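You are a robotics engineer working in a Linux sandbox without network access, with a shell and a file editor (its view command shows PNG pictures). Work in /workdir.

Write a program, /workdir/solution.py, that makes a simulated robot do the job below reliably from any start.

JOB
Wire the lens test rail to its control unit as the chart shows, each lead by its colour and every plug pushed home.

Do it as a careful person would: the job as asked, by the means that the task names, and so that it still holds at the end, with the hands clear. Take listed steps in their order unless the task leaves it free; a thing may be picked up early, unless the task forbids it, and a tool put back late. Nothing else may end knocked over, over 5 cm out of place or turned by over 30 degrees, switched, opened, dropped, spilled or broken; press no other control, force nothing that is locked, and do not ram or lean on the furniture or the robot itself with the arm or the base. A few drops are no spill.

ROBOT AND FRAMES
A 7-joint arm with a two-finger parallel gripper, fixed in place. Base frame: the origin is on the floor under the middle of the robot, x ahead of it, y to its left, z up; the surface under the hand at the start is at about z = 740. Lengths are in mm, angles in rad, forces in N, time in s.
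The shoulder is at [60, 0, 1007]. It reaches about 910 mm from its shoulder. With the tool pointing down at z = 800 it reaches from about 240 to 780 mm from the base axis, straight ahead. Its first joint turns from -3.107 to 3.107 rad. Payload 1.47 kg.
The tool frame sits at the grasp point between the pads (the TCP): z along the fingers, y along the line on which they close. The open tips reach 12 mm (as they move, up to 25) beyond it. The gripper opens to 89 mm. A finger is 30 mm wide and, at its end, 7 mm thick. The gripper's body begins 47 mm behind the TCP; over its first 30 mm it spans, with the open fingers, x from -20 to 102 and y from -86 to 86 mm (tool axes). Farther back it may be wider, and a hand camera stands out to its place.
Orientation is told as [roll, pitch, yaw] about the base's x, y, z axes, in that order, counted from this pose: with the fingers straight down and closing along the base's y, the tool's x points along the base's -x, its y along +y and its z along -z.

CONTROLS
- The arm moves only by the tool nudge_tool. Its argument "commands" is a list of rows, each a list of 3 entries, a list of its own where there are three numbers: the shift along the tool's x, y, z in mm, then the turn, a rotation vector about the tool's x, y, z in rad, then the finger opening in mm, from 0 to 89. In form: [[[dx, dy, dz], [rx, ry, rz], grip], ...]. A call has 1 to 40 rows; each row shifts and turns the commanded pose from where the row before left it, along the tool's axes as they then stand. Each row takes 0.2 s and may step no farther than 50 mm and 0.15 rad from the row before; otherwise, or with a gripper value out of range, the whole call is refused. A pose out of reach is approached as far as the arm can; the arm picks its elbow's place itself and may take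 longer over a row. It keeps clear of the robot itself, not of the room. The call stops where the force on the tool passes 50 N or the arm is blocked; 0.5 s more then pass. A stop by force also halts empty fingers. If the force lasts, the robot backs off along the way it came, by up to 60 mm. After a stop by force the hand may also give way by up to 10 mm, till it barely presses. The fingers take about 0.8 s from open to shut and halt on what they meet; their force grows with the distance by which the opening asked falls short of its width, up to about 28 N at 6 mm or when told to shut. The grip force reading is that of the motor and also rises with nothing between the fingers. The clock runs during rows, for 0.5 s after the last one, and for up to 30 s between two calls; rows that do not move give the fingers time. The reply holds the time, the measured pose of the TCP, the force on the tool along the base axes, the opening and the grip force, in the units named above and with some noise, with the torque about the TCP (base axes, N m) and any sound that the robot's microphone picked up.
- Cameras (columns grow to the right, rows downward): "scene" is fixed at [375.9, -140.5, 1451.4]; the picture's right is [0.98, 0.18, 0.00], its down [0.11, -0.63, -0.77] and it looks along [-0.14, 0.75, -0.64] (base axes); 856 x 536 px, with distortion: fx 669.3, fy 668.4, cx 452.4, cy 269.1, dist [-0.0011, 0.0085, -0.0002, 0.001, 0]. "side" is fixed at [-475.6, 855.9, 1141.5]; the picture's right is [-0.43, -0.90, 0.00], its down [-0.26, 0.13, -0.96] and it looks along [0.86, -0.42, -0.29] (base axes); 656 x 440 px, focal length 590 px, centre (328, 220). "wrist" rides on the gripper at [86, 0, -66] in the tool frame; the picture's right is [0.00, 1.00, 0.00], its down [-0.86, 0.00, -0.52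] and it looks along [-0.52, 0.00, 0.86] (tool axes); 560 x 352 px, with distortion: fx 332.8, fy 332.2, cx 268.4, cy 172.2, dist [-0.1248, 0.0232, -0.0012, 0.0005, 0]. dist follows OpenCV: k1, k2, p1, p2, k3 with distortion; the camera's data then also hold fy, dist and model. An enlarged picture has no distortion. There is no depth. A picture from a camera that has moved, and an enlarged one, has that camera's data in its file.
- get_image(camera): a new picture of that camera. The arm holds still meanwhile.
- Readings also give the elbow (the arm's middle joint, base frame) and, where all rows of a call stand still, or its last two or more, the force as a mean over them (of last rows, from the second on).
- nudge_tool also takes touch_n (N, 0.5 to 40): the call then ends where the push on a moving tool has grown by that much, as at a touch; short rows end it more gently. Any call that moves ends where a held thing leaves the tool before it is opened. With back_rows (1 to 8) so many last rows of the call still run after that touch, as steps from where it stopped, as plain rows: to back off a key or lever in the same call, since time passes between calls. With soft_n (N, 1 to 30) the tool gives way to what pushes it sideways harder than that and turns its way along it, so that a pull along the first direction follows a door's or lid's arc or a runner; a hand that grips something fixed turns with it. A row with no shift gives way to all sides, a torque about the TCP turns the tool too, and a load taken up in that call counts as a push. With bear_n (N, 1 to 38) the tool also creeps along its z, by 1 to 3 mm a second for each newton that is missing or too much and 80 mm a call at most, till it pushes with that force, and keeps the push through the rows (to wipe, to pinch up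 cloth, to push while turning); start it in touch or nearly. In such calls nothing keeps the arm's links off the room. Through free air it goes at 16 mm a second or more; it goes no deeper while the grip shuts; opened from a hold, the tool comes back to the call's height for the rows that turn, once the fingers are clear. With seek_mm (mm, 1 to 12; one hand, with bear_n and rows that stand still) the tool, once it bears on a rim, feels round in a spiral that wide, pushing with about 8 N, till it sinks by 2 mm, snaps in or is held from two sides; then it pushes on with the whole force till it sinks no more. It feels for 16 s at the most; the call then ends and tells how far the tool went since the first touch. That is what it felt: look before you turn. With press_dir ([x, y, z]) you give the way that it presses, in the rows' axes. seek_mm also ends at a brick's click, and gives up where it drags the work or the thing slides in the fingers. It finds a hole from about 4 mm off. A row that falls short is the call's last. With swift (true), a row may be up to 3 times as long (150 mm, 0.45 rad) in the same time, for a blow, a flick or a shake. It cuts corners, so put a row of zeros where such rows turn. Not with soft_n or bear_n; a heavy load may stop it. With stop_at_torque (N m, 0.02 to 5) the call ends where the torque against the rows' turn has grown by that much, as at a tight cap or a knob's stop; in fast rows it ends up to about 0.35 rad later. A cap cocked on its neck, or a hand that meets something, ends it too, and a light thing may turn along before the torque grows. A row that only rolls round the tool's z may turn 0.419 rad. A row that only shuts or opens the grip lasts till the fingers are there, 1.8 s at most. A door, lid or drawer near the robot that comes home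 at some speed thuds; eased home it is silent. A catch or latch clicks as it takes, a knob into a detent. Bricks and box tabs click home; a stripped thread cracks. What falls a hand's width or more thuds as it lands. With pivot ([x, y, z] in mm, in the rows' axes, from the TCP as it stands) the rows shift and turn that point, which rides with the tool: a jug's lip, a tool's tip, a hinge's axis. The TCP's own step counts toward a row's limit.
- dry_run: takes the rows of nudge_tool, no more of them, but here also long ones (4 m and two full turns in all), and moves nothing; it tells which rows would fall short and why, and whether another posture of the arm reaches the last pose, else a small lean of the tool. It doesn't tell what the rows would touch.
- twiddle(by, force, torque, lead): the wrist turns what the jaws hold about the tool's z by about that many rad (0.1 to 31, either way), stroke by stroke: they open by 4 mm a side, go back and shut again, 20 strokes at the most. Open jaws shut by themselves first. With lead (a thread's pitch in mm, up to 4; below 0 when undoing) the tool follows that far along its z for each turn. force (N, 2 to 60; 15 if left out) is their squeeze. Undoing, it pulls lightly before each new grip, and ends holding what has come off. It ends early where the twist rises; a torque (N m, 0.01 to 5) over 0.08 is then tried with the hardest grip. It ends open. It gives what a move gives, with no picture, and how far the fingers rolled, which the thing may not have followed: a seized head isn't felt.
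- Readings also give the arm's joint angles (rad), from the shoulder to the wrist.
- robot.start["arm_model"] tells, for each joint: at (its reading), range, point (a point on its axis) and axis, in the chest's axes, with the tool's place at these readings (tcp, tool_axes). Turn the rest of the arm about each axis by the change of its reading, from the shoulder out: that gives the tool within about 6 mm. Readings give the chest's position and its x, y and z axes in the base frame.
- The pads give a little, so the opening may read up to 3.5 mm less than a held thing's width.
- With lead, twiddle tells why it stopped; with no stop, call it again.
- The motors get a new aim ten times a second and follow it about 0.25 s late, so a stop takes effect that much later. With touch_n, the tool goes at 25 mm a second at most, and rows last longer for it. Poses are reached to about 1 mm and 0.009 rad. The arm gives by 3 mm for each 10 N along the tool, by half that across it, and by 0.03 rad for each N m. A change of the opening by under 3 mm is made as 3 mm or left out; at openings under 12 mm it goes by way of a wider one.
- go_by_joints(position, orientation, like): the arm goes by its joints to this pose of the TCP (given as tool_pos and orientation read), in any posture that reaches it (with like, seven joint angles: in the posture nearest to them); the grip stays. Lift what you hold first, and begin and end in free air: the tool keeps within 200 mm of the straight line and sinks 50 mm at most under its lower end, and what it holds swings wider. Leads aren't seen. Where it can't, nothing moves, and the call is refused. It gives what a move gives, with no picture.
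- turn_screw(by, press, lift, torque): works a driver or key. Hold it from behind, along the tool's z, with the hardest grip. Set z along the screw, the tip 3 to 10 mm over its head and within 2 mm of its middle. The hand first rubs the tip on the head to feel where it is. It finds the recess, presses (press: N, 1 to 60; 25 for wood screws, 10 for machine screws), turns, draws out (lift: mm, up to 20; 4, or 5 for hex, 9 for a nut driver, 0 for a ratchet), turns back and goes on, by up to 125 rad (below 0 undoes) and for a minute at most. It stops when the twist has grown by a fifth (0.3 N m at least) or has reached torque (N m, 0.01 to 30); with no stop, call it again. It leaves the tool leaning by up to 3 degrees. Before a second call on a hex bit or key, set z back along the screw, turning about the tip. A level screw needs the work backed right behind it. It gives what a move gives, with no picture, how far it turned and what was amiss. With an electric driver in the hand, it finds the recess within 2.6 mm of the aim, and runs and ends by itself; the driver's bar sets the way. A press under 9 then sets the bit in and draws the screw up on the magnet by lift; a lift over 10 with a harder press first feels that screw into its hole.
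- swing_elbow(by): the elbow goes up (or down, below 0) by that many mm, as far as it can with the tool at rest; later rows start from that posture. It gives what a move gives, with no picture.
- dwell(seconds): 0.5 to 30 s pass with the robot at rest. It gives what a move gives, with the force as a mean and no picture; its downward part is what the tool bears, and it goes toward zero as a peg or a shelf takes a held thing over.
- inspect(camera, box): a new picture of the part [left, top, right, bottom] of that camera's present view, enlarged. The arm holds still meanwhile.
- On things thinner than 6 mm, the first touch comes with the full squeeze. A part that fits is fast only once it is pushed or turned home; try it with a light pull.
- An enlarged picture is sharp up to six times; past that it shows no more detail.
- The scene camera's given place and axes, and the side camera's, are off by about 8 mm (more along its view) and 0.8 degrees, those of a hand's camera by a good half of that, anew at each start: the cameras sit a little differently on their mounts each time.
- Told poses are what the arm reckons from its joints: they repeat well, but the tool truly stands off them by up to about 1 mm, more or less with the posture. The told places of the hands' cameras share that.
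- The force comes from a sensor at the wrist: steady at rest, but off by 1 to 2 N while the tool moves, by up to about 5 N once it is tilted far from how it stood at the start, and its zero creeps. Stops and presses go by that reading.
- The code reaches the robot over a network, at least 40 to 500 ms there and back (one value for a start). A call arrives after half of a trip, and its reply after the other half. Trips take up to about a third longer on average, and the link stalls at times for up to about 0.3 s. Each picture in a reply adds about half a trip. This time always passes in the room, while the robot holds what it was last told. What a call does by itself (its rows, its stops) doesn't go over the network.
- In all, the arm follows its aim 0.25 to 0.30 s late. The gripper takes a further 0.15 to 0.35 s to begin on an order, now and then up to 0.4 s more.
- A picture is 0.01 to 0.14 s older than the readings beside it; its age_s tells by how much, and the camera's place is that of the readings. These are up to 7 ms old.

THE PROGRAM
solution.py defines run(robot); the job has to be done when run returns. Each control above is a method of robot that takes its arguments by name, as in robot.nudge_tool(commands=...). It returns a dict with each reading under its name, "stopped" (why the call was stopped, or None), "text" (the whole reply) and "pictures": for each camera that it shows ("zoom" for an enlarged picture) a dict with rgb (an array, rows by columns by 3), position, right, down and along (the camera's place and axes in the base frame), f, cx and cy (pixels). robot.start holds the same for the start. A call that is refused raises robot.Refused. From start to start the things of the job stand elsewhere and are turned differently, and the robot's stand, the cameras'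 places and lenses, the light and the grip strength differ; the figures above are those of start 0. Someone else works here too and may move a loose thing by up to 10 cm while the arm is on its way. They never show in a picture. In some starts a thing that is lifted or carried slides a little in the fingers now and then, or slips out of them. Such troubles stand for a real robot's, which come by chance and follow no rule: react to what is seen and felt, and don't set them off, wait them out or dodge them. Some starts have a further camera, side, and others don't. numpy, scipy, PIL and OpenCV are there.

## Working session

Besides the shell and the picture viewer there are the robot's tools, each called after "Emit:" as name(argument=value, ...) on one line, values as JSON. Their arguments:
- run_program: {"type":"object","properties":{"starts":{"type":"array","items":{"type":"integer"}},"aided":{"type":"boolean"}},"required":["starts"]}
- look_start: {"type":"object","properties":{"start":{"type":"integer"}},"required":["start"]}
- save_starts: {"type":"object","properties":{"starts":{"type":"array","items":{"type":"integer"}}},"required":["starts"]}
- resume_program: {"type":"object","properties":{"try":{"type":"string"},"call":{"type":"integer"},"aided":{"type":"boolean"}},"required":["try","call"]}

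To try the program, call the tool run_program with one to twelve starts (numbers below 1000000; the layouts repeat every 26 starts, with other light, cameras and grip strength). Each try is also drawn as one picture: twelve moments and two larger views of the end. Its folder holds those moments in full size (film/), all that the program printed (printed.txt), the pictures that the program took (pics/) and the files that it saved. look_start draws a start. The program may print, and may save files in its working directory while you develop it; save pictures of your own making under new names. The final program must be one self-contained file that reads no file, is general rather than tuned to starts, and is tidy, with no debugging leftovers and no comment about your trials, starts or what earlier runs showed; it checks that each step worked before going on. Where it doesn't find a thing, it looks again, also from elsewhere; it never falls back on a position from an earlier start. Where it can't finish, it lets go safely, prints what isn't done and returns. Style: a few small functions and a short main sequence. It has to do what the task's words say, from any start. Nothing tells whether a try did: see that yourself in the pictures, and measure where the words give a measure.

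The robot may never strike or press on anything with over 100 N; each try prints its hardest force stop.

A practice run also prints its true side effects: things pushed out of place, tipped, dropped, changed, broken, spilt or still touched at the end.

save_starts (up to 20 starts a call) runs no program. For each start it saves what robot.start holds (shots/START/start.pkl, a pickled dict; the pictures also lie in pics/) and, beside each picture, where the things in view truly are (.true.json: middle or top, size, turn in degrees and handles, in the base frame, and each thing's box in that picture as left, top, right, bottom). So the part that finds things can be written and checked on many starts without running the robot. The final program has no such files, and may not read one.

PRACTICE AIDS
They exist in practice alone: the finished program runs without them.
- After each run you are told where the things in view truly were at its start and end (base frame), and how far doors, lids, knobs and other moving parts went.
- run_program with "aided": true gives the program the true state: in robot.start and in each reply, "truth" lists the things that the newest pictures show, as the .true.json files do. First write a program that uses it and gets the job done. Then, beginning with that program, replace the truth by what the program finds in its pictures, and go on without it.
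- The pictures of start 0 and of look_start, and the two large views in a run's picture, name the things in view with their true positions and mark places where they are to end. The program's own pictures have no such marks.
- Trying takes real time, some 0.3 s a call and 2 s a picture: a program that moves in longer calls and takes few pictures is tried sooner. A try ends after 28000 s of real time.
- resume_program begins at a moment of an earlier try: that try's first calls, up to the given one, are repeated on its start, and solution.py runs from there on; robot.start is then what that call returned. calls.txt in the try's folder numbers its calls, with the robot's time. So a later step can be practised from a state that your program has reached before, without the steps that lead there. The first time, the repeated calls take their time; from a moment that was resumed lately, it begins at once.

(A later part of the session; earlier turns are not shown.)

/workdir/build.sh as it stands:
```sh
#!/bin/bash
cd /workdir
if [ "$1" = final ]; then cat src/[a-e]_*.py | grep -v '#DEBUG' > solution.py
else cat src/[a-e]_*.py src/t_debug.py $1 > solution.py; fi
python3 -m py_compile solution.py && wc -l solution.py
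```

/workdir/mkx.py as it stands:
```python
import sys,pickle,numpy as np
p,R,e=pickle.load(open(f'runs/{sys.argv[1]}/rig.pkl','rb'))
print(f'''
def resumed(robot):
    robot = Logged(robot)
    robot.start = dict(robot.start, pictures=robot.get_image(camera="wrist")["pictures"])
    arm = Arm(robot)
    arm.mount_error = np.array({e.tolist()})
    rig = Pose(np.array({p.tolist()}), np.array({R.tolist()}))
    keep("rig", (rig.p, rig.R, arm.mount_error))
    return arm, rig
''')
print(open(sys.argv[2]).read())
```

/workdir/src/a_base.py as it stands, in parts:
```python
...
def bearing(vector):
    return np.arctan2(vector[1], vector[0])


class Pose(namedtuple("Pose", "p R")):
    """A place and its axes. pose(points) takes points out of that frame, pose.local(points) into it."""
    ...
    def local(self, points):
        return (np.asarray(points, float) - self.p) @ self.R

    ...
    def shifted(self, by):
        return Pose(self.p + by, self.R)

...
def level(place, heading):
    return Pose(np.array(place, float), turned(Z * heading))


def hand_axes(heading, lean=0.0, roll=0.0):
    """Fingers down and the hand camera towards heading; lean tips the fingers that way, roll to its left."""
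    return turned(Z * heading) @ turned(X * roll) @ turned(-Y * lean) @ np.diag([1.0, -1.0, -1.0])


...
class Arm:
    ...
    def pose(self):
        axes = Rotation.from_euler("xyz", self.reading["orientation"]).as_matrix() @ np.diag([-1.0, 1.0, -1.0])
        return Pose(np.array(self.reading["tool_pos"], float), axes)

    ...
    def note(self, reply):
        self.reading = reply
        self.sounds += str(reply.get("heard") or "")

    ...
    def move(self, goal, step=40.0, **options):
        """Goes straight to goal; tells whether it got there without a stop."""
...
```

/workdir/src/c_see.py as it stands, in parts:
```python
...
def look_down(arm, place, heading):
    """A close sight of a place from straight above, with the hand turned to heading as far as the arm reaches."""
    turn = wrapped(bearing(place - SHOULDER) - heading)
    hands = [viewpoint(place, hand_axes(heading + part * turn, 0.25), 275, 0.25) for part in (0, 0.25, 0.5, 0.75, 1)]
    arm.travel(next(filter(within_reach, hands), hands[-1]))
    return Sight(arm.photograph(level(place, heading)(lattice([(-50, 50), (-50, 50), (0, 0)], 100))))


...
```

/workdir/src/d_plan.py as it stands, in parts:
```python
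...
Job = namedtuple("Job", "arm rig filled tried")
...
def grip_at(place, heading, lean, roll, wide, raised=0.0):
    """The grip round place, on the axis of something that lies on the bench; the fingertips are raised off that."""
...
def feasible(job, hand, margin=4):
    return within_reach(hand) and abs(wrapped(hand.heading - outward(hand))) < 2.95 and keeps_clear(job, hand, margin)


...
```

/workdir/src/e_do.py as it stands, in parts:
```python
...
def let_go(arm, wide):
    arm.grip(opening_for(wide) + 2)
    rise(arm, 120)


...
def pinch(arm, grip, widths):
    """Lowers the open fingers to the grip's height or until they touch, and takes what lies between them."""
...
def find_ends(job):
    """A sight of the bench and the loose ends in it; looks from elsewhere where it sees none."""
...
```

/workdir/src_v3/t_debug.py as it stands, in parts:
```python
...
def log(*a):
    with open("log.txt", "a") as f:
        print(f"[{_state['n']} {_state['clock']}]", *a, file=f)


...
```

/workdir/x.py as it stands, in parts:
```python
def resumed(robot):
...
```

```bash
cd /workdir && cat > e7.py <<'E'
def run(robot):
    arm, rig = resumed(robot)
    job = Job(arm, rig, {}, deque(maxlen=10))
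    sight, ends = find_ends(job)
    end = next(e for e in ends if e.socket == "WHEEL")
    index = 36
    part = level(end.line[index], bearing(end.line[index - 2] - end.line[index + 2]))
    grip = grip_at(part.p, part.heading, 0, 0, 3.5)
    if not feasible(job, grip.hand):
        grip = grip_at(part.p, part.heading, 0, 0.15, 3.5)
        if not feasible(job, grip.hand): grip = grip_at(part.p, part.heading, 0, -0.15, 3.5)
    print(rig.local(part.p).round(), feasible(job, grip.hand))
    look_down(arm, part.p, part.heading)
    pinch(arm, grip, (0.5, 9))
    arm.move(arm.pose.shifted(Z * 4)); zero = arm.force
    corner = rig((5, -185, 0))
    def rep():
        print(rig.local(arm.pose.p)[:2].round().astype(int), round(float(np.linalg.norm(arm.force - zero)), 1), end=" | ")
    arm.move(Pose(rig((-80, -185, 29)), hand_axes(rig.heading + 2.9, 0)), step=10, touch_n=4)
    for k in range(30):
        arm.move(arm.pose.shifted(-rig.R[:, 0] * 4), step=2)
        if np.linalg.norm(arm.force - zero) > 15: break
    rep(); arm.note(robot.dwell(seconds=20)); rep()
    for side in (-40, 80, -80, 40):
        arm.move(arm.pose.shifted(rig.R[:, 1] * side), step=5, touch_n=8); rep()
    for k in range(25):
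        arm.move(arm.pose.shifted(-rig.R[:, 0] * 4), step=2); rep()
        if np.linalg.norm(arm.force - zero) > 40: break
    print(arm.reading["width"], arm.sounds)
    arm.move(arm.pose.shifted(rig.R[:, 0] * 20))
    let_go(arm, 3.5)
    sight, ends = find_ends(job)
    log("ends", *[e.socket for e in ends])
E
python3 mkx.py 023_start64 e7.py > x.py && ./build.sh x.py
```

```text
1178 solution.py
```

Emit:
resume_program(try="023_start64", call=23)

```text
start 64: the program crashed; ended at 54 s after 13 calls; force stops 0; side effects: none; picture: runs/027_start64/film.png
truly, at the start (base frame, mm): yellow lead middle [568.0, 128.0, 743.0]; yellow plug middle [532.0, 281.0, 746.0], turned 5.0 degrees; yellow plug middle [581.0, 285.0, 746.0], turned 4.0 degrees; red lead middle [472.0, 539.0, 742.0]; red plug middle [482.0, 381.0, 746.0], turned -168.0 degrees; red plug middle [529.0, 391.0, 746.0], turned -168.0 degrees; white lead middle [397.0, 94.0, 742.0]; white plug middle [395.0, 252.0, 745.0], turned -8.0 degrees; white plug middle [442.0, 245.0, 745.0], turned -8.0 degrees; blue lead middle [347.0, 517.0, 740.0]; blue plug middle [386.0, 362.0, 746.0], turned -156.0 degrees; blue plug middle [430.0, 381.0, 746.0], turned -156.0 degrees
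truly, at the end (base frame, mm): yellow lead middle [568.0, 128.0, 743.0]; yellow plug middle [532.0, 281.0, 746.0], turned 5.0 degrees; yellow plug middle [581.0, 285.0, 746.0], turned 4.0 degrees; red lead middle [472.0, 539.0, 742.0]; red plug middle [482.0, 381.0, 746.0], turned -168.0 degrees; red plug middle [529.0, 391.0, 746.0], turned -168.0 degrees; white lead middle [397.0, 94.0, 742.0]; white plug middle [395.0, 252.0, 745.0], turned -8.0 degrees; white plug middle [442.0, 245.0, 745.0], turned -8.0 degrees; blue lead middle [347.0, 517.0, 740.0]; blue plug middle [386.0, 362.0, 746.0], turned -156.0 degrees; blue plug middle [430.0, 381.0, 746.0], turned -156.0 degrees
[ -47. -132.    2.] False
Traceback (most recent call last):
  File "solution.py", line 1158, in run
    pinch(arm, grip, (0.5, 9))
    ~~~~~^^^^^^^^^^^^^^^^^^^^^
  File "solution.py", line 891, in pinch
    raise Trouble("the fingers came down on something")
<run_path>.Trouble: the fingers came down on something
```

```bash
cd /workdir; ls; wc -l src/*; cat build.sh; cat src/a_base.py
```

```text
__pycache__
build.sh
coarse.py
dev.py
e1.py
e2.py
e3.py
e4.py
e5.py
e6.py
e7.py
e8.py
ed.py
f1.py
fix_coarse.pkl
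g1.py
g2.py
g3.py
g4.py
h1.py
h2.py
h3.py
h4.py
h5.py
h6.py
h7.py
h8.py
h9.py
k1.py
kin.py
l26.py
l26b.py
lg.sh
lib0.py
m.py
mkx.py
mont.py
mont2.py
pics
pk.py
rigs26.pkl
runs
shape.py
shots
solution.py
src
src_v1
src_v2
src_v3
start0
sv.py
tri0.py
tri1.py
truth26.pkl
view
x.py
x1.py
x10.py
x11.py
x12.py
x13.py
x2.py
x3.py
x4.py
x5.py
x6.py
x7.py
x8.py
x9.py
y1.py
y2.py
y3.py
y4.py
  274 src/a_base.py
  141 src/b_rig.py
  218 src/c_see.py
  220 src/d_plan.py
  244 src/e_do.py
   23 src/t1.py
   37 src/t_debug.py
 1157 total
#!/bin/bash
cd /workdir
if [ "$1" = final ]; then cat src/[a-e]_*.py | grep -v '#DEBUG' > solution.py
else cat src/[a-e]_*.py src/t_debug.py $1 > solution.py; fi
python3 -m py_compile solution.py && wc -l solution.py
"""Wires the lens test rail to its control unit. Lengths in mm, angles in rad, forces in N."""
from collections import deque, namedtuple
from functools import cache
from itertools import product

import cv2
import numpy as np
from scipy.optimize import least_squares
from scipy.spatial.transform import Rotation

# The chart: each lead's colour and the two sockets that it joins.
CHART = {"yellow": ("WHEEL", "PORT 1"), "red": ("LAMP", "PORT 2"),
         "white": ("CAMERA", "PORT 3"), "blue": ("MOTOR", "PORT 4")}

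# The rig's frame: origin on the bench under PORT 1, x into the sockets' face, y to the left, z up.
# Each socket: its y and half the width and height of its opening.
SOCKETS = {"LAMP": (333, 3.3, 3.3), "WHEEL": (259, 3.3, 3.3), "MOTOR": (185, 2.25, 2.25),
           "CAMERA": (111, 6.55, 2.8), "PORT 1": (0, 3.3, 3.3), "PORT 2": (-56, 3.3, 3.3),
           "PORT 3": (-112, 6.55, 2.8), "PORT 4": (-168, 2.25, 2.25)}
SOCKET_HEIGHT = 48.0
BENCH_HEIGHT, BENCH_DEPTH = 740.0, 270.0
# The room that the rig takes up, as blocks: the x of the front, the range of y and the height.
RIG_BLOCKS = [(0, -215, 65, 105), (0, 65, 372, 78), (7, 65, 272, 138), (7, 272, 308, 121), (7, 308, 372, 131)]
# How the rig looks from afar: boxes (x, y and z ranges) and their colours.
PALE, BENCH, NAVY = (200, 200, 195), (40, 95, 100), (35, 70, 100)
RIG_LOOKS = [((8, 8), (-190, 22), (98, 98), PALE), ((122, 122), (-190, 22), (98, 98), PALE),
             ((0, 0), (-190, 22), (14, 90), PALE), ((0, 0), (91, 131), (38, 68), PALE),
             ((0, 0), (165, 205), (38, 68), (105, 105, 115)), ((0, 0), (239, 279), (38, 68), (50, 50, 55)),
             ((0, 0), (313, 353), (38, 68), NAVY), ((10, 10), (313, 353), (80, 115), NAVY),
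             ((-25, -12), (-220, 380), (0, 0), BENCH), ((-10, 40), (-240, -225), (0, 0), BENCH),
             ((-10, 30), (400, 410), (0, 0), BENCH)]

# Each kind of plug: half the width and height of its body, and the length of its pin.
# A plug's frame: origin at the front of its body, x along the pin.
Shape = namedtuple("Shape", "wide high pin")
PLUGS = {"yellow": Shape(6.5, 6.5, 10), "red": Shape(6.5, 6.5, 10),
         "white": Shape(8.5, 5.0, 9), "blue": Shape(6.5, 6.5, 14)}
BODY, RELIEF, CABLE, LEAD, STRIDE = 30.0, 10.0, 4.0, 610.0, 6.0
# For each colour, the mix of red, green and blue that sets it off from the bench and the fingers.
TINTS = {"yellow": (0.6, 0.4, -1), "red": (1, -0.5, -0.5), "white": (1, -0.5, 0), "blue": (-0.1, -0.9, 1)}

# A plug is held GRIP_BACK behind its front, with the hand leaning back from it by LEAN to clear the rig.
GRIP_BACK, LEAN = 21.0, 0.12
# Where cables lie beside a plug, the fingertips stay so high above the bench.
ABOVE = CABLE + 0.3
# The hand with its fingers nearly shut, as boxes in the tool's frame.
TIP, FINGER_HALF, FINGER_THICK = 25.3, 15.0, 7.0
HAND = [((-16, 16), (-18, 18), (12, 25)), ((-16, 16), (-24, 24), (-5, 12)), ((-14, 14), (-42, 42), (-22, -22)),
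        ((-12, 12), (-62, 62), (-42, -42)), ((-22, 28), (-53, 53), (-125, -47)), ((77, 100), (-14, 14), (-83, -68)),
        ((28, 111), (-14, 14), (-102, -89)), ((-57, -33), (-20, 20), (-123, -85))]
WRIST_REACH = 690.0
# The pushes that are tried on a plug, each with the angle by which it is rocked meanwhile.
PUSHES = ((12, 0), (16, 0), (20, 0), (20, 0.05), (22, 0.1), (25, 0.05))
# The pull on a lead at which the arm stops, and the least pitch of a held plug that the camera can tell.
TUG, PITCH_DOUBT = 7.0, 0.1
# The most that a plug which is home may seem to stand out, and to have moved since it was pushed home.
HOME_GAP, HOME_CREEP = 1.5, 0.55

SHOULDER = np.array([60.0, 0.0, 1007.0])
LENS = np.array([86.0, 0.0, -66.0])
X, Y, Z = np.eye(3)


class Trouble(Exception):
    """A step did not work."""


# ---------------------------------------------------------------- geometry

def turned(vector):
    return Rotation.from_rotvec(vector).as_matrix()


def wrapped(angle):
    return (angle + np.pi) % (2 * np.pi) - np.pi


def bearing(vector):
    return np.arctan2(vector[1], vector[0])


class Pose(namedtuple("Pose", "p R")):
    """A place and its axes. pose(points) takes points out of that frame, pose.local(points) into it."""

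    def __call__(self, points):
        return np.asarray(points, float) @ self.R.T + self.p

    def local(self, points):
        return (np.asarray(points, float) - self.p) @ self.R

    def times(self, inner):
        return Pose(self(inner.p), self.R @ inner.R)

    def shifted(self, by):
        return Pose(self.p + by, self.R)

    @property
    def inverse(self):
        return Pose(-self.p @ self.R, self.R.T)

    @property
    def heading(self):
        return bearing(self.R[:, 0])


def level(place, heading):
    return Pose(np.array(place, float), turned(Z * heading))


def hand_axes(heading, lean=0.0, roll=0.0):
    """Fingers down and the hand camera towards heading; lean tips the fingers that way, roll to its left."""
    return turned(Z * heading) @ turned(X * roll) @ turned(-Y * lean) @ np.diag([1.0, -1.0, -1.0])


def viewpoint(target, axes, distance, angle):
    """The hand's pose that puts its camera at distance from target, seeing it at that angle from the tool's z."""
    return Pose(target - axes @ (distance * np.array([-np.sin(angle), 0, np.cos(angle)]) + LENS), axes)


def within_reach(hand):
    return np.linalg.norm(hand((0, 0, -247)) - SHOULDER) < WRIST_REACH


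def outward(hand):
    """The bearing of the arm for that pose of the hand."""
    return bearing(hand((0, 0, -120)) - SHOULDER)


def lattice(ranges, step):
    """Evenly spread points in the box with these ranges."""
    return np.array(list(product(*[np.linspace(a, b, int(np.ceil((b - a) / step)) + 1) for a, b in ranges])))


class View:
    """A picture with its camera."""

    def __init__(self, data, mount_error=np.zeros(6)):
        self.data, self.rgb = data, data["rgb"]
        axes = np.array([data["right"], data["down"], data["along"]], float).T
        self.camera = Pose(data["position"] + axes @ mount_error[:3], axes @ turned(mount_error[3:]))

    def pixels(self, points):
        c = self.camera.local(points)
        return c[..., :2] / np.maximum(c[..., 2:], 1) * self.data["f"] + (self.data["cx"], self.data["cy"])

    def shows(self, points, margin=0):
        at = self.pixels(points)
        return np.all((at >= margin) & (at <= np.array(self.rgb.shape[1::-1]) - 1 - margin), axis=-1)

    def spot(self, pixels, height):
        """Where the rays through these pixels meet the level plane at that height."""
        at = (np.asarray(pixels, float) - (self.data["cx"], self.data["cy"])) / self.data["f"]
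        rays = np.insert(at, 2, 1, axis=-1) @ self.camera.R.T
        return self.camera.p + rays * (height - self.camera.p[2]) / np.minimum(rays[..., 2:], -0.01)

    def grain(self, point):
        """The size of a pixel at that point."""
        return self.camera.local(point)[2] / self.data["f"]

    def sample(self, points, image=None):
        """The picture's values at a two-dimensional array of points in space."""
        image = self.rgb if image is None else image
        return cv2.remap(image.astype(np.float32), self.pixels(points).astype(np.float32), None, cv2.INTER_LINEAR)


def sheet(pose, xs, ys):
    """Points in the xy plane of pose; rows follow ys and columns xs."""
    x, y = np.meshgrid(xs, ys)
    return pose(np.dstack([x, y, 0 * x]))


def mean_under(image, mask):
    """The image's mean under the mask, for each place of the mask within the image."""
    return cv2.matchTemplate(np.float32(image), np.float32(mask) / np.float32(mask.sum()), cv2.TM_CCORR)


def peaks(score, least, apart, most):
    """Rows and columns of the highest local maxima, the highest first."""
    score = np.float32(score)
    rows, columns = np.nonzero((score >= cv2.dilate(score, np.ones((apart, apart)))) & (score > least))
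    order = np.argsort(-score[rows, columns])[:most]
    return rows[order], columns[order]


# ---------------------------------------------------------------- the arm

class Arm:
    def __init__(self, robot):
        self.robot, self.reading, self.opening = robot, robot.start, 89.0
        self.mount_error, self.sounds = np.zeros(6), ""
        self.wrist = robot.start["pictures"]["wrist"]
        self.lens_axes = self.pose.R.T @ View(self.wrist).camera.R

    @property
    def pose(self):
        axes = Rotation.from_euler("xyz", self.reading["orientation"]).as_matrix() @ np.diag([-1.0, 1.0, -1.0])
        return Pose(np.array(self.reading["tool_pos"], float), axes)

    @property
    def force(self):
        return np.array(self.reading["contact_force"], float)

    def note(self, reply):
        self.reading = reply
        self.sounds += str(reply.get("heard") or "")

    def send(self, steps, **options):
        """Runs (shift, turn) steps in the tool's axes; tells whether all of them ran."""
        rows = [[list(map(float, shift)), list(map(float, turn)), float(self.opening)] for shift, turn in steps]
        for first in range(0, len(rows), 40):
            try:
                self.note(self.robot.nudge_tool(commands=rows[first:first + 40], **options))
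            except self.robot.Refused:
                return False
            if self.reading["stopped"]:
                return False
        return True

    def hold(self, rows=2, **options):
        return self.send([(0 * X, 0 * X)] * rows, **options)

    def grip(self, opening):
        self.opening = opening
        self.hold(1)
        return self.reading["width"]

    def swing(self, goal):
        """The turn about the vertical that leads to goal within the range of the last joint."""
        now = self.pose
        turn = wrapped(goal.heading - now.heading)
        if abs(turn) < 0.6:
            return turn
        joint = -self.reading["joint angles"][6]
        twist = joint + wrapped(now.heading - outward(now) - joint)
        return wrapped(goal.heading - outward(goal)) - twist + wrapped(outward(goal) - outward(now))

    def move(self, goal, step=40.0, **options):
        """Goes straight to goal; tells whether it got there without a stop."""
        start, swing = self.pose, self.swing(goal)
        tilt = Rotation.from_matrix(start.R.T @ turned(-Z * swing) @ goal.R).as_rotvec()
        turn = (abs(swing) + np.linalg.norm(tilt)) / min(0.14, 0.04 + step / 300)
        count = int(np.ceil(max(np.linalg.norm(goal.p - start.p) / step, turn, 1)))
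        axes = [turned(Z * swing * t) @ start.R @ turned(tilt * t) for t in np.linspace(0, 1, count + 1)]
        steps = [(a.T @ (goal.p - start.p) / count, Rotation.from_matrix(a.T @ b).as_rotvec())
                 for a, b in zip(axes, axes[1:])]
        return self.send(steps + [(0 * X, 0 * X)], **options)

    def travel(self, goal):
        """Goes to goal through the air above the rig, into the posture with the elbow up."""
        out = outward(goal)
        angles = Rotation.from_matrix(goal.R @ np.diag([-1.0, 1.0, -1.0])).as_euler("xyz")
        posture = [out, 0.3, 0.0, 1.8, 0.0, 1.1, wrapped(out - goal.heading)]
        try:
            self.note(self.robot.go_by_joints(position=goal.p.tolist(), orientation=angles.tolist(),
                                              like=list(map(float, posture))))
            self.hold(1)
        except self.robot.Refused:
            self.move(goal)
        if np.linalg.norm(self.pose.p - goal.p) > 25:
            raise Trouble("a viewpoint is out of reach")

    def photograph(self, points=None):
        """An undistorted picture from the hand camera, enlarged to the given points."""
        size = np.array(self.wrist["rgb"].shape[1::-1])
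        low, high = 0 * size, size
        if points is not None:
            c = Pose(self.pose(LENS), self.pose.R @ self.lens_axes).local(points)
            at = np.clip(c[:, :2] / np.maximum(c[:, 2:], 1), -1, 1)
            at *= 1 + self.wrist.get("dist", [0])[0] * (at ** 2).sum(1, keepdims=True)
            at = at * self.wrist["f"] + (self.wrist["cx"], self.wrist["cy"])
            low, high = np.clip(at.min(0), 0, size - 40), np.clip(at.max(0), 40, size)
        reply = self.robot.inspect(camera="wrist", box=[int(v) for v in (*low, *high)])
        return View(reply["pictures"]["zoom"], self.mount_error)
```

```bash
cd /workdir; cat src/b_rig.py
```

```text
# ---------------------------------------------------------------- finding the rig

def rough_rig(view, near=None):
    """The rig's pose that best fits the picture's colours, and how well (1 is perfect)."""
    parts = [(lattice(box, 24), colour) for *box, colour in RIG_LOOKS]
    points = np.vstack([p for p, _ in parts])
    colours = np.log(np.vstack([np.tile(colour, (len(p), 1)) for p, colour in parts]))
    colours = (colours - colours.mean(0)).ravel()
    image = np.log(cv2.GaussianBlur(view.rgb.astype(np.float32), (0, 0), 1.5) + 8) - 4

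    def scores(guesses):
        out = []
        for part in np.array_split(guesses, len(guesses) // 2000 + 1):
            axes = turned(part[:, 2:] * Z).transpose(0, 2, 1)
            seen = view.sample(points @ axes + (part * (1, 1, 0) + Z * BENCH_HEIGHT)[:, None], image)
            seen = (seen - seen.mean(1, keepdims=True)).reshape(len(part), -1)
            out.append(seen @ colours / (np.linalg.norm(seen, axis=1) + 1) / np.linalg.norm(colours))
        return np.concatenate(out)

    if near is None:
        places = [p for p in lattice([(-900, 900)] * 2, 20)
                  if 400 < np.hypot(*p) < 850 and view.shows([*p, BENCH_HEIGHT])]
        guesses = np.array([(*p, bearing(p) + a) for p in places for a in np.arange(-0.8, 0.81, 0.08)] or [0 * X])
    else:
        guesses = lattice([(-8, 8), (-8, 8), (-4, 4)], 1) * (10, 10, 0.035) + (*near.p[:2], near.heading)
    for step in (10, 5, 2.5, 1.2, 0.6):
        best = guesses[np.argsort(-scores(guesses))[:12]]
        guesses = (best[:, None] + lattice([(-1, 1)] * 3, 1) * (step, step, step / 250)).reshape(-1, 3)
    fit = scores(guesses)
    x, y, heading = guesses[fit.argmax()]
    return level((x, y, BENCH_HEIGHT), heading), fit.max()


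def socket_pose(rig, name):
    return Pose(rig((0, SOCKETS[name][0], SOCKET_HEIGHT)), rig.R)


def socket_spots(view, rig, name, reach):
    """Pixels and strengths of the spots that look most like this socket's opening, within reach of its place."""
    _, wide, high = SOCKETS[name]
    face = Pose(socket_pose(rig, name).p, rig.R @ np.column_stack([Y, Z, X]))
    step, half = 0.25, 11
    points = sheet(face, *[np.arange(-half - r, half + r + step / 2, step) for r in (reach, 2.2 * reach)])
    grey = np.log(view.sample(points).mean(2) + 10)
    x, y = np.meshgrid(*[np.arange(-half, half + step / 2, step)] * 2)
    edge = np.hypot(x, y) - wide if wide == high else np.maximum(abs(x) - wide, abs(y) - high)
    core, rim, around = ((edge > a) & (edge < b) for a, b in ((-1.6, -0.1), (0.1, 0.9), (2.2, 4.4)))
    dark = mean_under(grey, core)
    lifts = [mean_under(grey, rim & side) - dark for side in (x > abs(y), -x > abs(y), y > abs(x), -y > abs(x))]
    clutter = np.sqrt(abs(mean_under(grey ** 2, around) - mean_under(grey, around) ** 2))
    score = np.mean(lifts, 0) * (np.min(lifts, 0) > 0.03) - 1.5 * clutter
    rows, columns = peaks(score, 0.04, 15, 6)
    places = points[rows + len(x) // 2, columns + len(x) // 2]
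    shown = view.shows(places, 12)
    return view.pixels(places[shown]), score[rows, columns][shown]


def sockets_in(views, rig, reach):
    """(view, socket, pixels, strengths) for each socket of which a view shows a likeness."""
    found = [(view, name, *socket_spots(view, rig, name, reach))
             for view in views for name in SOCKETS if view.shows(socket_pose(rig, name).p)]
    return [spots for spots in found if len(spots[2])]


def match_rig(views, rig):
    """The pose near rig that brings most sockets onto their likenesses."""
    guesses = lattice([(-15, 15), (-15, 15), (-9, 9)], 1) * (2, 2, 0.008)
    votes = np.zeros(len(guesses))
    for view, name, pixels, strengths in sockets_in(views, rig, 36):
        places = rig(turned(guesses[:, 2:] * Z) @ (0, SOCKETS[name][0], SOCKET_HEIGHT) + guesses * (1, 1, 0))
        off = np.linalg.norm(view.pixels(places)[:, None] - pixels, axis=2) * view.grain(places[0])
        votes += (np.minimum(strengths, 0.3) * np.exp(-(off / 4) ** 2)).max(1)
    x, y, turn = guesses[votes.argmax()]
    return level(rig((x, y, 0)), rig.heading + turn)


def fit_rig(found, rig):
    """The rig's pose and the hand camera's mounting error that fit the sockets found; also the misses."""
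    def pose(x):
        return level((x[0], x[1], BENCH_HEIGHT), x[2])

    def misses(x):
        out = []
        for view, name, pixels, _ in found:
            view, place = View(view.data, x[3:]), socket_pose(pose(x), name).p
            out.append((view.pixels(place) - pixels[0]) * view.grain(place))
        return np.array(out)

    def residuals(x, scale):
        miss = misses(x) / 0.4
        miss /= (1 + (miss ** 2).sum(1, keepdims=True) / scale ** 2) ** 0.4
        return np.r_[miss.ravel(), x[3:6] / 5, x[6:] / 0.01]

    x = np.r_[rig.p[:2], rig.heading, np.zeros(6)]
    for scale in (20, 8, 4):
        x = least_squares(residuals, x, args=(scale,), x_scale="jac").x
    return pose(x), x[3:], np.linalg.norm(misses(x), axis=1)


def photograph_sockets(arm, rig):
    """Pictures of the rail's and the unit's sockets, each with the hand turned three ways."""
    views = []
    for side, y in ((1, -84), (1, 222), (0, 222), (0, -84), (-1, -84), (-1, 222)):
        axes = hand_axes(rig.heading + side * 1.2, 0.45 if side else 0.62, -side * 0.45)
        arm.travel(viewpoint(rig((0, y, SOCKET_HEIGHT)), axes, 250, 0.3 if side else 0.17))
        views.append(arm.photograph(rig(lattice([(0, 0), (y - 130, y + 130), (25, 75)], 65))))
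    return views


def measure_rig(views, rig):
    """The rig's pose and the hand camera's mounting error, from close pictures of the sockets."""
    rig = match_rig(views, rig)
    for reach in (7, 4, 2.5):
        found = sockets_in(views, rig, reach)
        if len(found) < 10:
            raise Trouble("too few sockets seen")
        rig, error, misses = fit_rig(found, rig)
        views = [View(view.data, error) for view in views]
        log("fit", len(found), (misses < 1.2).sum(), np.median(misses).round(2), rig.p.round(2), round(np.degrees(rig.heading), 2), error.round(4)) #DEBUG
    if (misses < 2).sum() < max(15, 0.8 * len(found)):
        raise Trouble("the sockets seen do not fit the rig")
    return rig, error


def find_rig(arm):
    """Finds the rig, by the scene camera's hint or else by looking around with the hand camera."""
    hint, fit = rough_rig(View(arm.robot.start["pictures"]["scene"]))
    first = outward(arm.pose)
    hinted = [bearing(hint((0, 70, 0)) - SHOULDER) + a for a in (0, 0.1) if fit > 0.6]
    for out in hinted + [first + a for a in (0, -0.5, 0.5, -1, 1)]:
        try:
            arm.travel(Pose(level(SHOULDER, out)((440, 0, 85)), hand_axes(out, 0.75)))
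            rig, fit = rough_rig(arm.photograph())
            log("rough", hint.p.round(), np.degrees(hint.heading).round(1), rig.p.round(1), np.degrees(rig.heading).round(1), fit) #DEBUG
            if fit > 0.68:
                rig, arm.mount_error = measure_rig(photograph_sockets(arm, rig), rig)
                return rig
        except Trouble as trouble:
            print("Looking for the rig again:", trouble)
    raise Trouble("the rail and its control unit were not found")
```

```bash
cd /workdir; cat src/c_see.py
```

```text
# ---------------------------------------------------------------- seeing the leads

def ramp(value, zero, one):
    return np.clip((value - zero) / (one - zero), 0, 1)


def colour_masks(view, shaded):
    """Soft masks of the leads' colours, of all leads together and of the bare bench."""
    light = np.log(cv2.GaussianBlur(view.rgb.astype(np.float32), (0, 0), 0.6) + 4)
    red, green, blue = light[..., 0] - light[..., 1], light[..., 1], light[..., 2] - light[..., 1]
    teal = np.float32(red < -0.27) * (abs(blue) < 0.2) + 1e-4
    blue = blue - np.average(blue, weights=teal)
    around = cv2.GaussianBlur(green * teal, (0, 0), 25) / cv2.GaussianBlur(teal, (0, 0), 25)
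    bright = ramp(green, 3.8, 4.1) if shaded else ramp(green - around, 0.2, 0.55)
    masks = {"red": ramp(red, 0.15, 0.6) * ramp(blue, -0.8, -0.5),
             "yellow": ramp(blue, -0.33, -0.7) * ramp(red, 0.7, 0.45),
             "blue": ramp(blue, 0.15, 0.4),
             "white": ramp(abs(red), 0.25, 0.13) * ramp(abs(blue), 0.25, 0.15) * bright}
    masks["leads"] = sum(masks.values())
    masks["bench"] = ramp(red, -0.02, -0.16) * ramp(abs(blue), 0.35, 0.2) * (1 - masks["white"])
    blur = 0.7 * view.data["f"] / (view.camera.p[2] - BENCH_HEIGHT)
    return {name: cv2.GaussianBlur(mask, (0, 0), 2 if shaded else blur) for name, mask in masks.items()}


class Sight:
    """Pictures sorted by colour."""

    def __init__(self, *views, shaded=False):
        self.layers = [(view, colour_masks(view, shaded)) for view in views]
        self.fringe = 1.2 + 3 * (views[0].camera.p[2] - BENCH_HEIGHT) / views[0].data["f"]

    def amount(self, name, points):
        """How much of that colour shows at each point of an array of any shape."""
        rows = np.resize(points, (points.size // 3000 + 1, 1000, 3))
        seen = np.max([view.sample(rows, masks[name]) for view, masks in self.layers], 0)
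        return seen.ravel()[:points.size // 3].reshape(points.shape[:-1])


def flat(*boxes, step=2.0):
    """Points of the boxes (x range, y range) in the xy plane and of their mirror images in y."""
    points = np.vstack([lattice([*box, (0, 0)], step) for box in boxes])
    return np.vstack([points, points * (1, -1, 1)])


def spread(guesses, points, height):
    """The points of a level thing for each guess (x, y, heading) of its pose."""
    places = guesses * (1, 1, 0) + Z * height
    return points @ turned(guesses[:, 2:] * Z).transpose(0, 2, 1) + places[:, None]


def plug_likeness(sight, colour, guesses, height):
    """How much each guess (x, y, heading) looks like a plug of that colour: 1 is perfect."""
    wide, _, pin = PLUGS[colour]
    shell = 7.2 if colour == "white" else 0.5
    flanks = [lattice([(-BODY + 2, -2), (y, y), (0, 0)], 2) for y in (wide - 1, 1 - wide)]
    inside = flanks + [flat(((-1, -1), (1, wide - 2)), ((-BODY + 1, -BODY + 1), (1, wide - 2))),
                       flat(((-BODY - RELIEF, -4), (1.5, 1.5)), step=4)]
    outside = [flat(((-BODY, 0), (wide + 1, wide + 1))),
               flat(((1, 2.5), (shell, wide)), ((pin + 3, pin + 9), (1.5, 1.5))),
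               flat(((-BODY - 3, -BODY - 1), (5.2, wide + 0.5)))]
    own = [sight.amount(colour, spread(guesses, points, height)).mean(1) for points in inside + outside]
    filled = [0.6 * seen + 0.4 * np.minimum(sight.amount("leads", spread(guesses, points, height)), 1).mean(1)
              for points, seen in zip(inside, own)]
    return (np.minimum(*filled[:2]) + np.mean(filled, 0)) / 2 - np.mean(own[len(inside):], 0)


def fit_plug(sight, colour, middle):
    """The pose of the plug whose body lies near middle, and its likeness."""
    height = BENCH_HEIGHT + PLUGS[colour].high
    near = lattice([(-6, 6), (-6, 6)], 3) + middle[:2]
    guesses = np.array([(*place, turn) for place in near for turn in np.arange(0, 2 * np.pi, np.pi / 16)])

    def fronts(guesses):
        return guesses + BODY / 2 * np.column_stack([np.cos(guesses[:, 2]), np.sin(guesses[:, 2]), 0 * guesses[:, 2]])

    for step in (1.5, 1, 0.5, 0.25):
        best = guesses[np.argsort(-plug_likeness(sight, colour, fronts(guesses), height))[:8]]
        guesses = (best[:, None] + lattice([(-1, 1)] * 3, 1) * (step, step, step / 18)).reshape(-1, 3)
    likeness = plug_likeness(sight, colour, fronts(guesses), height)
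    x, y, heading = fronts(guesses)[likeness.argmax()]
    return level((x, y, height), heading), likeness.max()


def find_plugs(sight, rig, colour):
    """The poses of the plugs of that colour that lie on the bench in front of the rig, the clearest first."""
    points = sheet(rig.shifted(Z * PLUGS[colour].high), np.arange(-BENCH_DEPTH - 10, 0), np.arange(-450, 600))
    x, y = np.meshgrid(*[np.arange(-7, 8)] * 2)
    mask = sight.amount(colour, points)
    blobs = mean_under(mask, np.hypot(x, y) < 6)
    found = []
    for row, column in zip(*peaks(cv2.GaussianBlur(blobs, (0, 0), 3), 0.5, 21, 8)):
        found.append(fit_plug(sight, colour, points[row + 7, column + 7]))
    plugs = []
    for plug, likeness in sorted(found, key=lambda fit: -fit[1]):
        apart = all(np.linalg.norm(plug(-X * 15) - other(-X * 15)) > 11 for other in plugs)
        log("  cand", colour, rig.local(plug.p).round(1), round(np.degrees(wrapped(plug.heading - rig.heading)), 1), round(float(likeness), 2)) #DEBUG
        if likeness > 0.5 and apart and rig.local(plug([0 * X, -X * BODY]))[:, 0].max() < -3:
            plugs.append(plug)
    return plugs


def follow_cable(sight, rig, colour, start):
    """Points STRIDE apart along the lead from the plug at start, as far as it shows on the bench."""
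    stub = [start(-X * back) for back in np.arange(0, BODY + RELIEF, STRIDE)]
    paths, scores = np.array([[(*p[:2], start.heading + np.pi) for p in stub]]), np.zeros(1)
    bends, best = np.linspace(-0.6, 0.6, 13), (0, paths[0])
    while paths.shape[1] * STRIDE < LEAD and scores.max() > best[0] - 4:
        paths, bend = np.repeat(paths, len(bends), 0), np.tile(bends, len(paths))
        steps = paths[:, -1] + bend[:, None] * Z
        ahead = spread(steps, lattice([(2, STRIDE), (-1, 1), (0, 0)], 2), BENCH_HEIGHT + CABLE / 2)
        seen = 0.7 * sight.amount(colour, ahead) + 0.3 * np.minimum(sight.amount("leads", ahead), 1)
        seen *= rig.local(ahead)[..., 0] > -BENCH_DEPTH
        scores = np.repeat(scores, len(bends)) + seen.mean(1) - 0.35 - 1.2 * bend ** 2
        steps[:, :2] = ahead[:, -2:, :2].mean(1)
        order = np.argsort(-scores)
        kept = order[np.sort(np.unique(np.round(steps[order] / (2, 2, 0.2)), axis=0, return_index=True)[1])[:80]]
        paths, scores = np.concatenate([paths[kept], steps[kept, None]], 1), scores[kept]
        best = max(best, (scores[0], paths[0]), key=lambda path: path[0])
    return best[1] * (1, 1, 0) + Z * (BENCH_HEIGHT + CABLE / 2)


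def fit_cable(sight, colour, near):
    """The pose of the straight piece of that lead nearest to a pose, and how clearly it shows."""
    offsets = lattice([(-20, 20), (-6, 6)], 1) * (0.7, 0.06)
    guesses = np.array([(*near(Y * side)[:2], near.heading + turn) for side, turn in offsets])
    seen = sight.amount(colour, spread(guesses, flat(((-14, 14), (0.6, 0.6))), near.p[2])).mean(1)
    best = np.argmax(seen - 0.01 * abs(offsets[:, 0]))
    return level((*guesses[best, :2], near.p[2]), guesses[best, 2]), seen[best]


def survey(arm, rig, y):
    """The bench in front of the rig from high above."""
    arm.travel(viewpoint(rig((-120, y, 0)), hand_axes(rig.heading, 0.3), 490, 0.3))
    halves = [(y - 420, y + 45), (y - 45, y + 420)]
    return Sight(*[arm.photograph(rig(lattice([(-BENCH_DEPTH, 0), half, (0, 0)], 100))) for half in halves])


def look_down(arm, place, heading):
    """A close sight of a place from straight above, with the hand turned to heading as far as the arm reaches."""
    turn = wrapped(bearing(place - SHOULDER) - heading)
    hands = [viewpoint(place, hand_axes(heading + part * turn, 0.25), 275, 0.25) for part in (0, 0.25, 0.5, 0.75, 1)]
    arm.travel(next(filter(within_reach, hands), hands[-1]))
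    return Sight(arm.photograph(level(place, heading)(lattice([(-50, 50), (-50, 50), (0, 0)], 100))))


def plug_outline(colour):
    """The edges that a held plug shows: their points, the picture's axis across each and the way into the plug."""
    def arc(x, radius, first, last):
        angles = np.linspace(first, last, 6) * [[1], [-1]]
        return np.dstack([x + 0 * angles, radius * np.sin(angles), radius * np.cos(angles)]).reshape(-1, 3)

    def bar(x, ys, z):
        return flat((x, ys), step=0.6) + Z * z

    if colour == "white":
        fronts = [bar((-0.2, -0.2), (6.6, 7.4), -4.6), bar((9.3, 9.3), (1, 4.5), 1.2)]
        rear, sides = bar((-29.8, -29.8), (4.8, 7), 4.7), [bar((-5, -1.5), (8.5, 8.5), 4), bar((1, 6), (6, 6), 2.25)]
    else:
        fronts = [arc(0, -5.7, 0.55, 0.95), arc(0, 1.75 if colour == "blue" else 2.75, 0, 0.7)]
        rear, sides = arc(-29.5, 6.1, 0.85, 1.1), [bar((-5.5, -1.5), (6.47, 6.47), 0)]
    return ([(edge, 0, 1) for edge in fronts] + [(rear, 0, -1)]
            + [(edge[edge[:, 1] * way > 0], 1, way) for edge in sides for way in (1, -1)])


def fit_held_plug(view, colour, plug):
    """How far a plug has slid and pitched between the fingers, and how clearly it shows."""
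    outline, mask = plug_outline(colour), colour_masks(view, True)[colour]
    light = (view.rgb.astype(np.float32) / 255) ** 2.2
    tint, shade = light @ np.float32(TINTS[colour]), cv2.GaussianBlur(light.mean(2), (0, 0), 8) + 0.02
    ray = plug.local(view.camera.p) * (1, 0, 1)
    ray /= np.linalg.norm(ray)
    moves = np.array([[*np.cross(Y, ray), 0], [*ray * 3, 0], [*Y, 0], [0, 0, 0, 0.05]])

    def search(guesses, image, blur, scale, steps):
        slopes = [slope * 2.5 * blur / scale for slope in np.gradient(cv2.GaussianBlur(image, (0, 0), blur))]
        for step in steps:
            guesses = (guesses[:, None] + lattice([(-1, 1)] * 4, 1) @ moves * step).reshape(-1, 4)
            axes = turned(guesses[:, 3:] * Y).transpose(0, 2, 1)
            fit = np.mean([way * view.sample(plug(edge @ axes + guesses[:, None, :3]), slopes[axis]).mean(1)
                           for edge, axis, way in outline], 0)
            best = np.argsort(0.002 * (guesses[:, :3] @ ray) ** 2 - fit)[:12]
            guesses, clear = guesses[best], fit[best[0]]
        return guesses, clear

    guesses, _ = search(lattice([(-4, 4), (-1, 1), (0, 0), (-4, 4)], 1) @ moves * 3, mask, 3, 1, (1, 0.6))
    guesses, clear = search(guesses, mask, 0.5, 0.25, (0.4, 0.25))
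    guesses, _ = search(guesses, tint, 1.1, shade, (0.3, 0.25, 0.2, 0.15, 0.1, 0.05))
    return guesses[0, :3] * (1, 0, 1), guesses[0, 3], clear


def look_in_hand(arm, colour, held):
    """The plug's pose in the tool's frame, measured near the supposed one, or None if it is not to be made out."""
    plug = arm.pose.times(held)
    view = arm.photograph(plug(lattice([(-48, 20), (-20, 20), (0, 0)], 100)))
    shift, pitch, clear = fit_held_plug(view, colour, plug)
    log("in hand", colour, shift.round(1), np.degrees(pitch).round(1), round(float(clear), 2), arm.reading["width"]) #DEBUG
    return held.times(Pose(shift, turned(Y * pitch * (abs(pitch) > PITCH_DOUBT)))) if clear > 0.42 else None


def gap_in(sight, socket, colour):
    """How far the rear of the plug's body lies behind its place at home; cables that pass under it do not count."""
    wide, high, _ = PLUGS[colour]
    along, across = np.arange(-BODY - 22, -10, 0.1), np.arange(-wide - 1.5, wide + 1.6, 0.25)
    seen = np.uint8(sight.amount(colour, sheet(socket.shifted(Z * high / 2), along, across)) > 0.5)
    body = cv2.morphologyEx(seen, cv2.MORPH_OPEN, np.ones((int(8 * wide - 11), 61))).any(0)
    alone = body & ~seen[[0, -1]].any(0)
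    return max(0.7 - BODY - along[alone][0], -1) if body.sum() > 100 and alone.any() else None


def socket_gap(arm, rig, colour, name):
    """How far the plug stands out from home in that socket, or None if none is there."""
    socket = socket_pose(rig, name)
    arm.travel(viewpoint(socket(-X * 10), hand_axes(rig.heading, 0.35), 230, 0.3))
    gap = gap_in(Sight(arm.photograph(socket(lattice([(-60, 10), (-40, 40), (0, 0)], 100)))), socket, colour)
    log("gap", name, gap and round(gap, 1)) #DEBUG
    return gap
```

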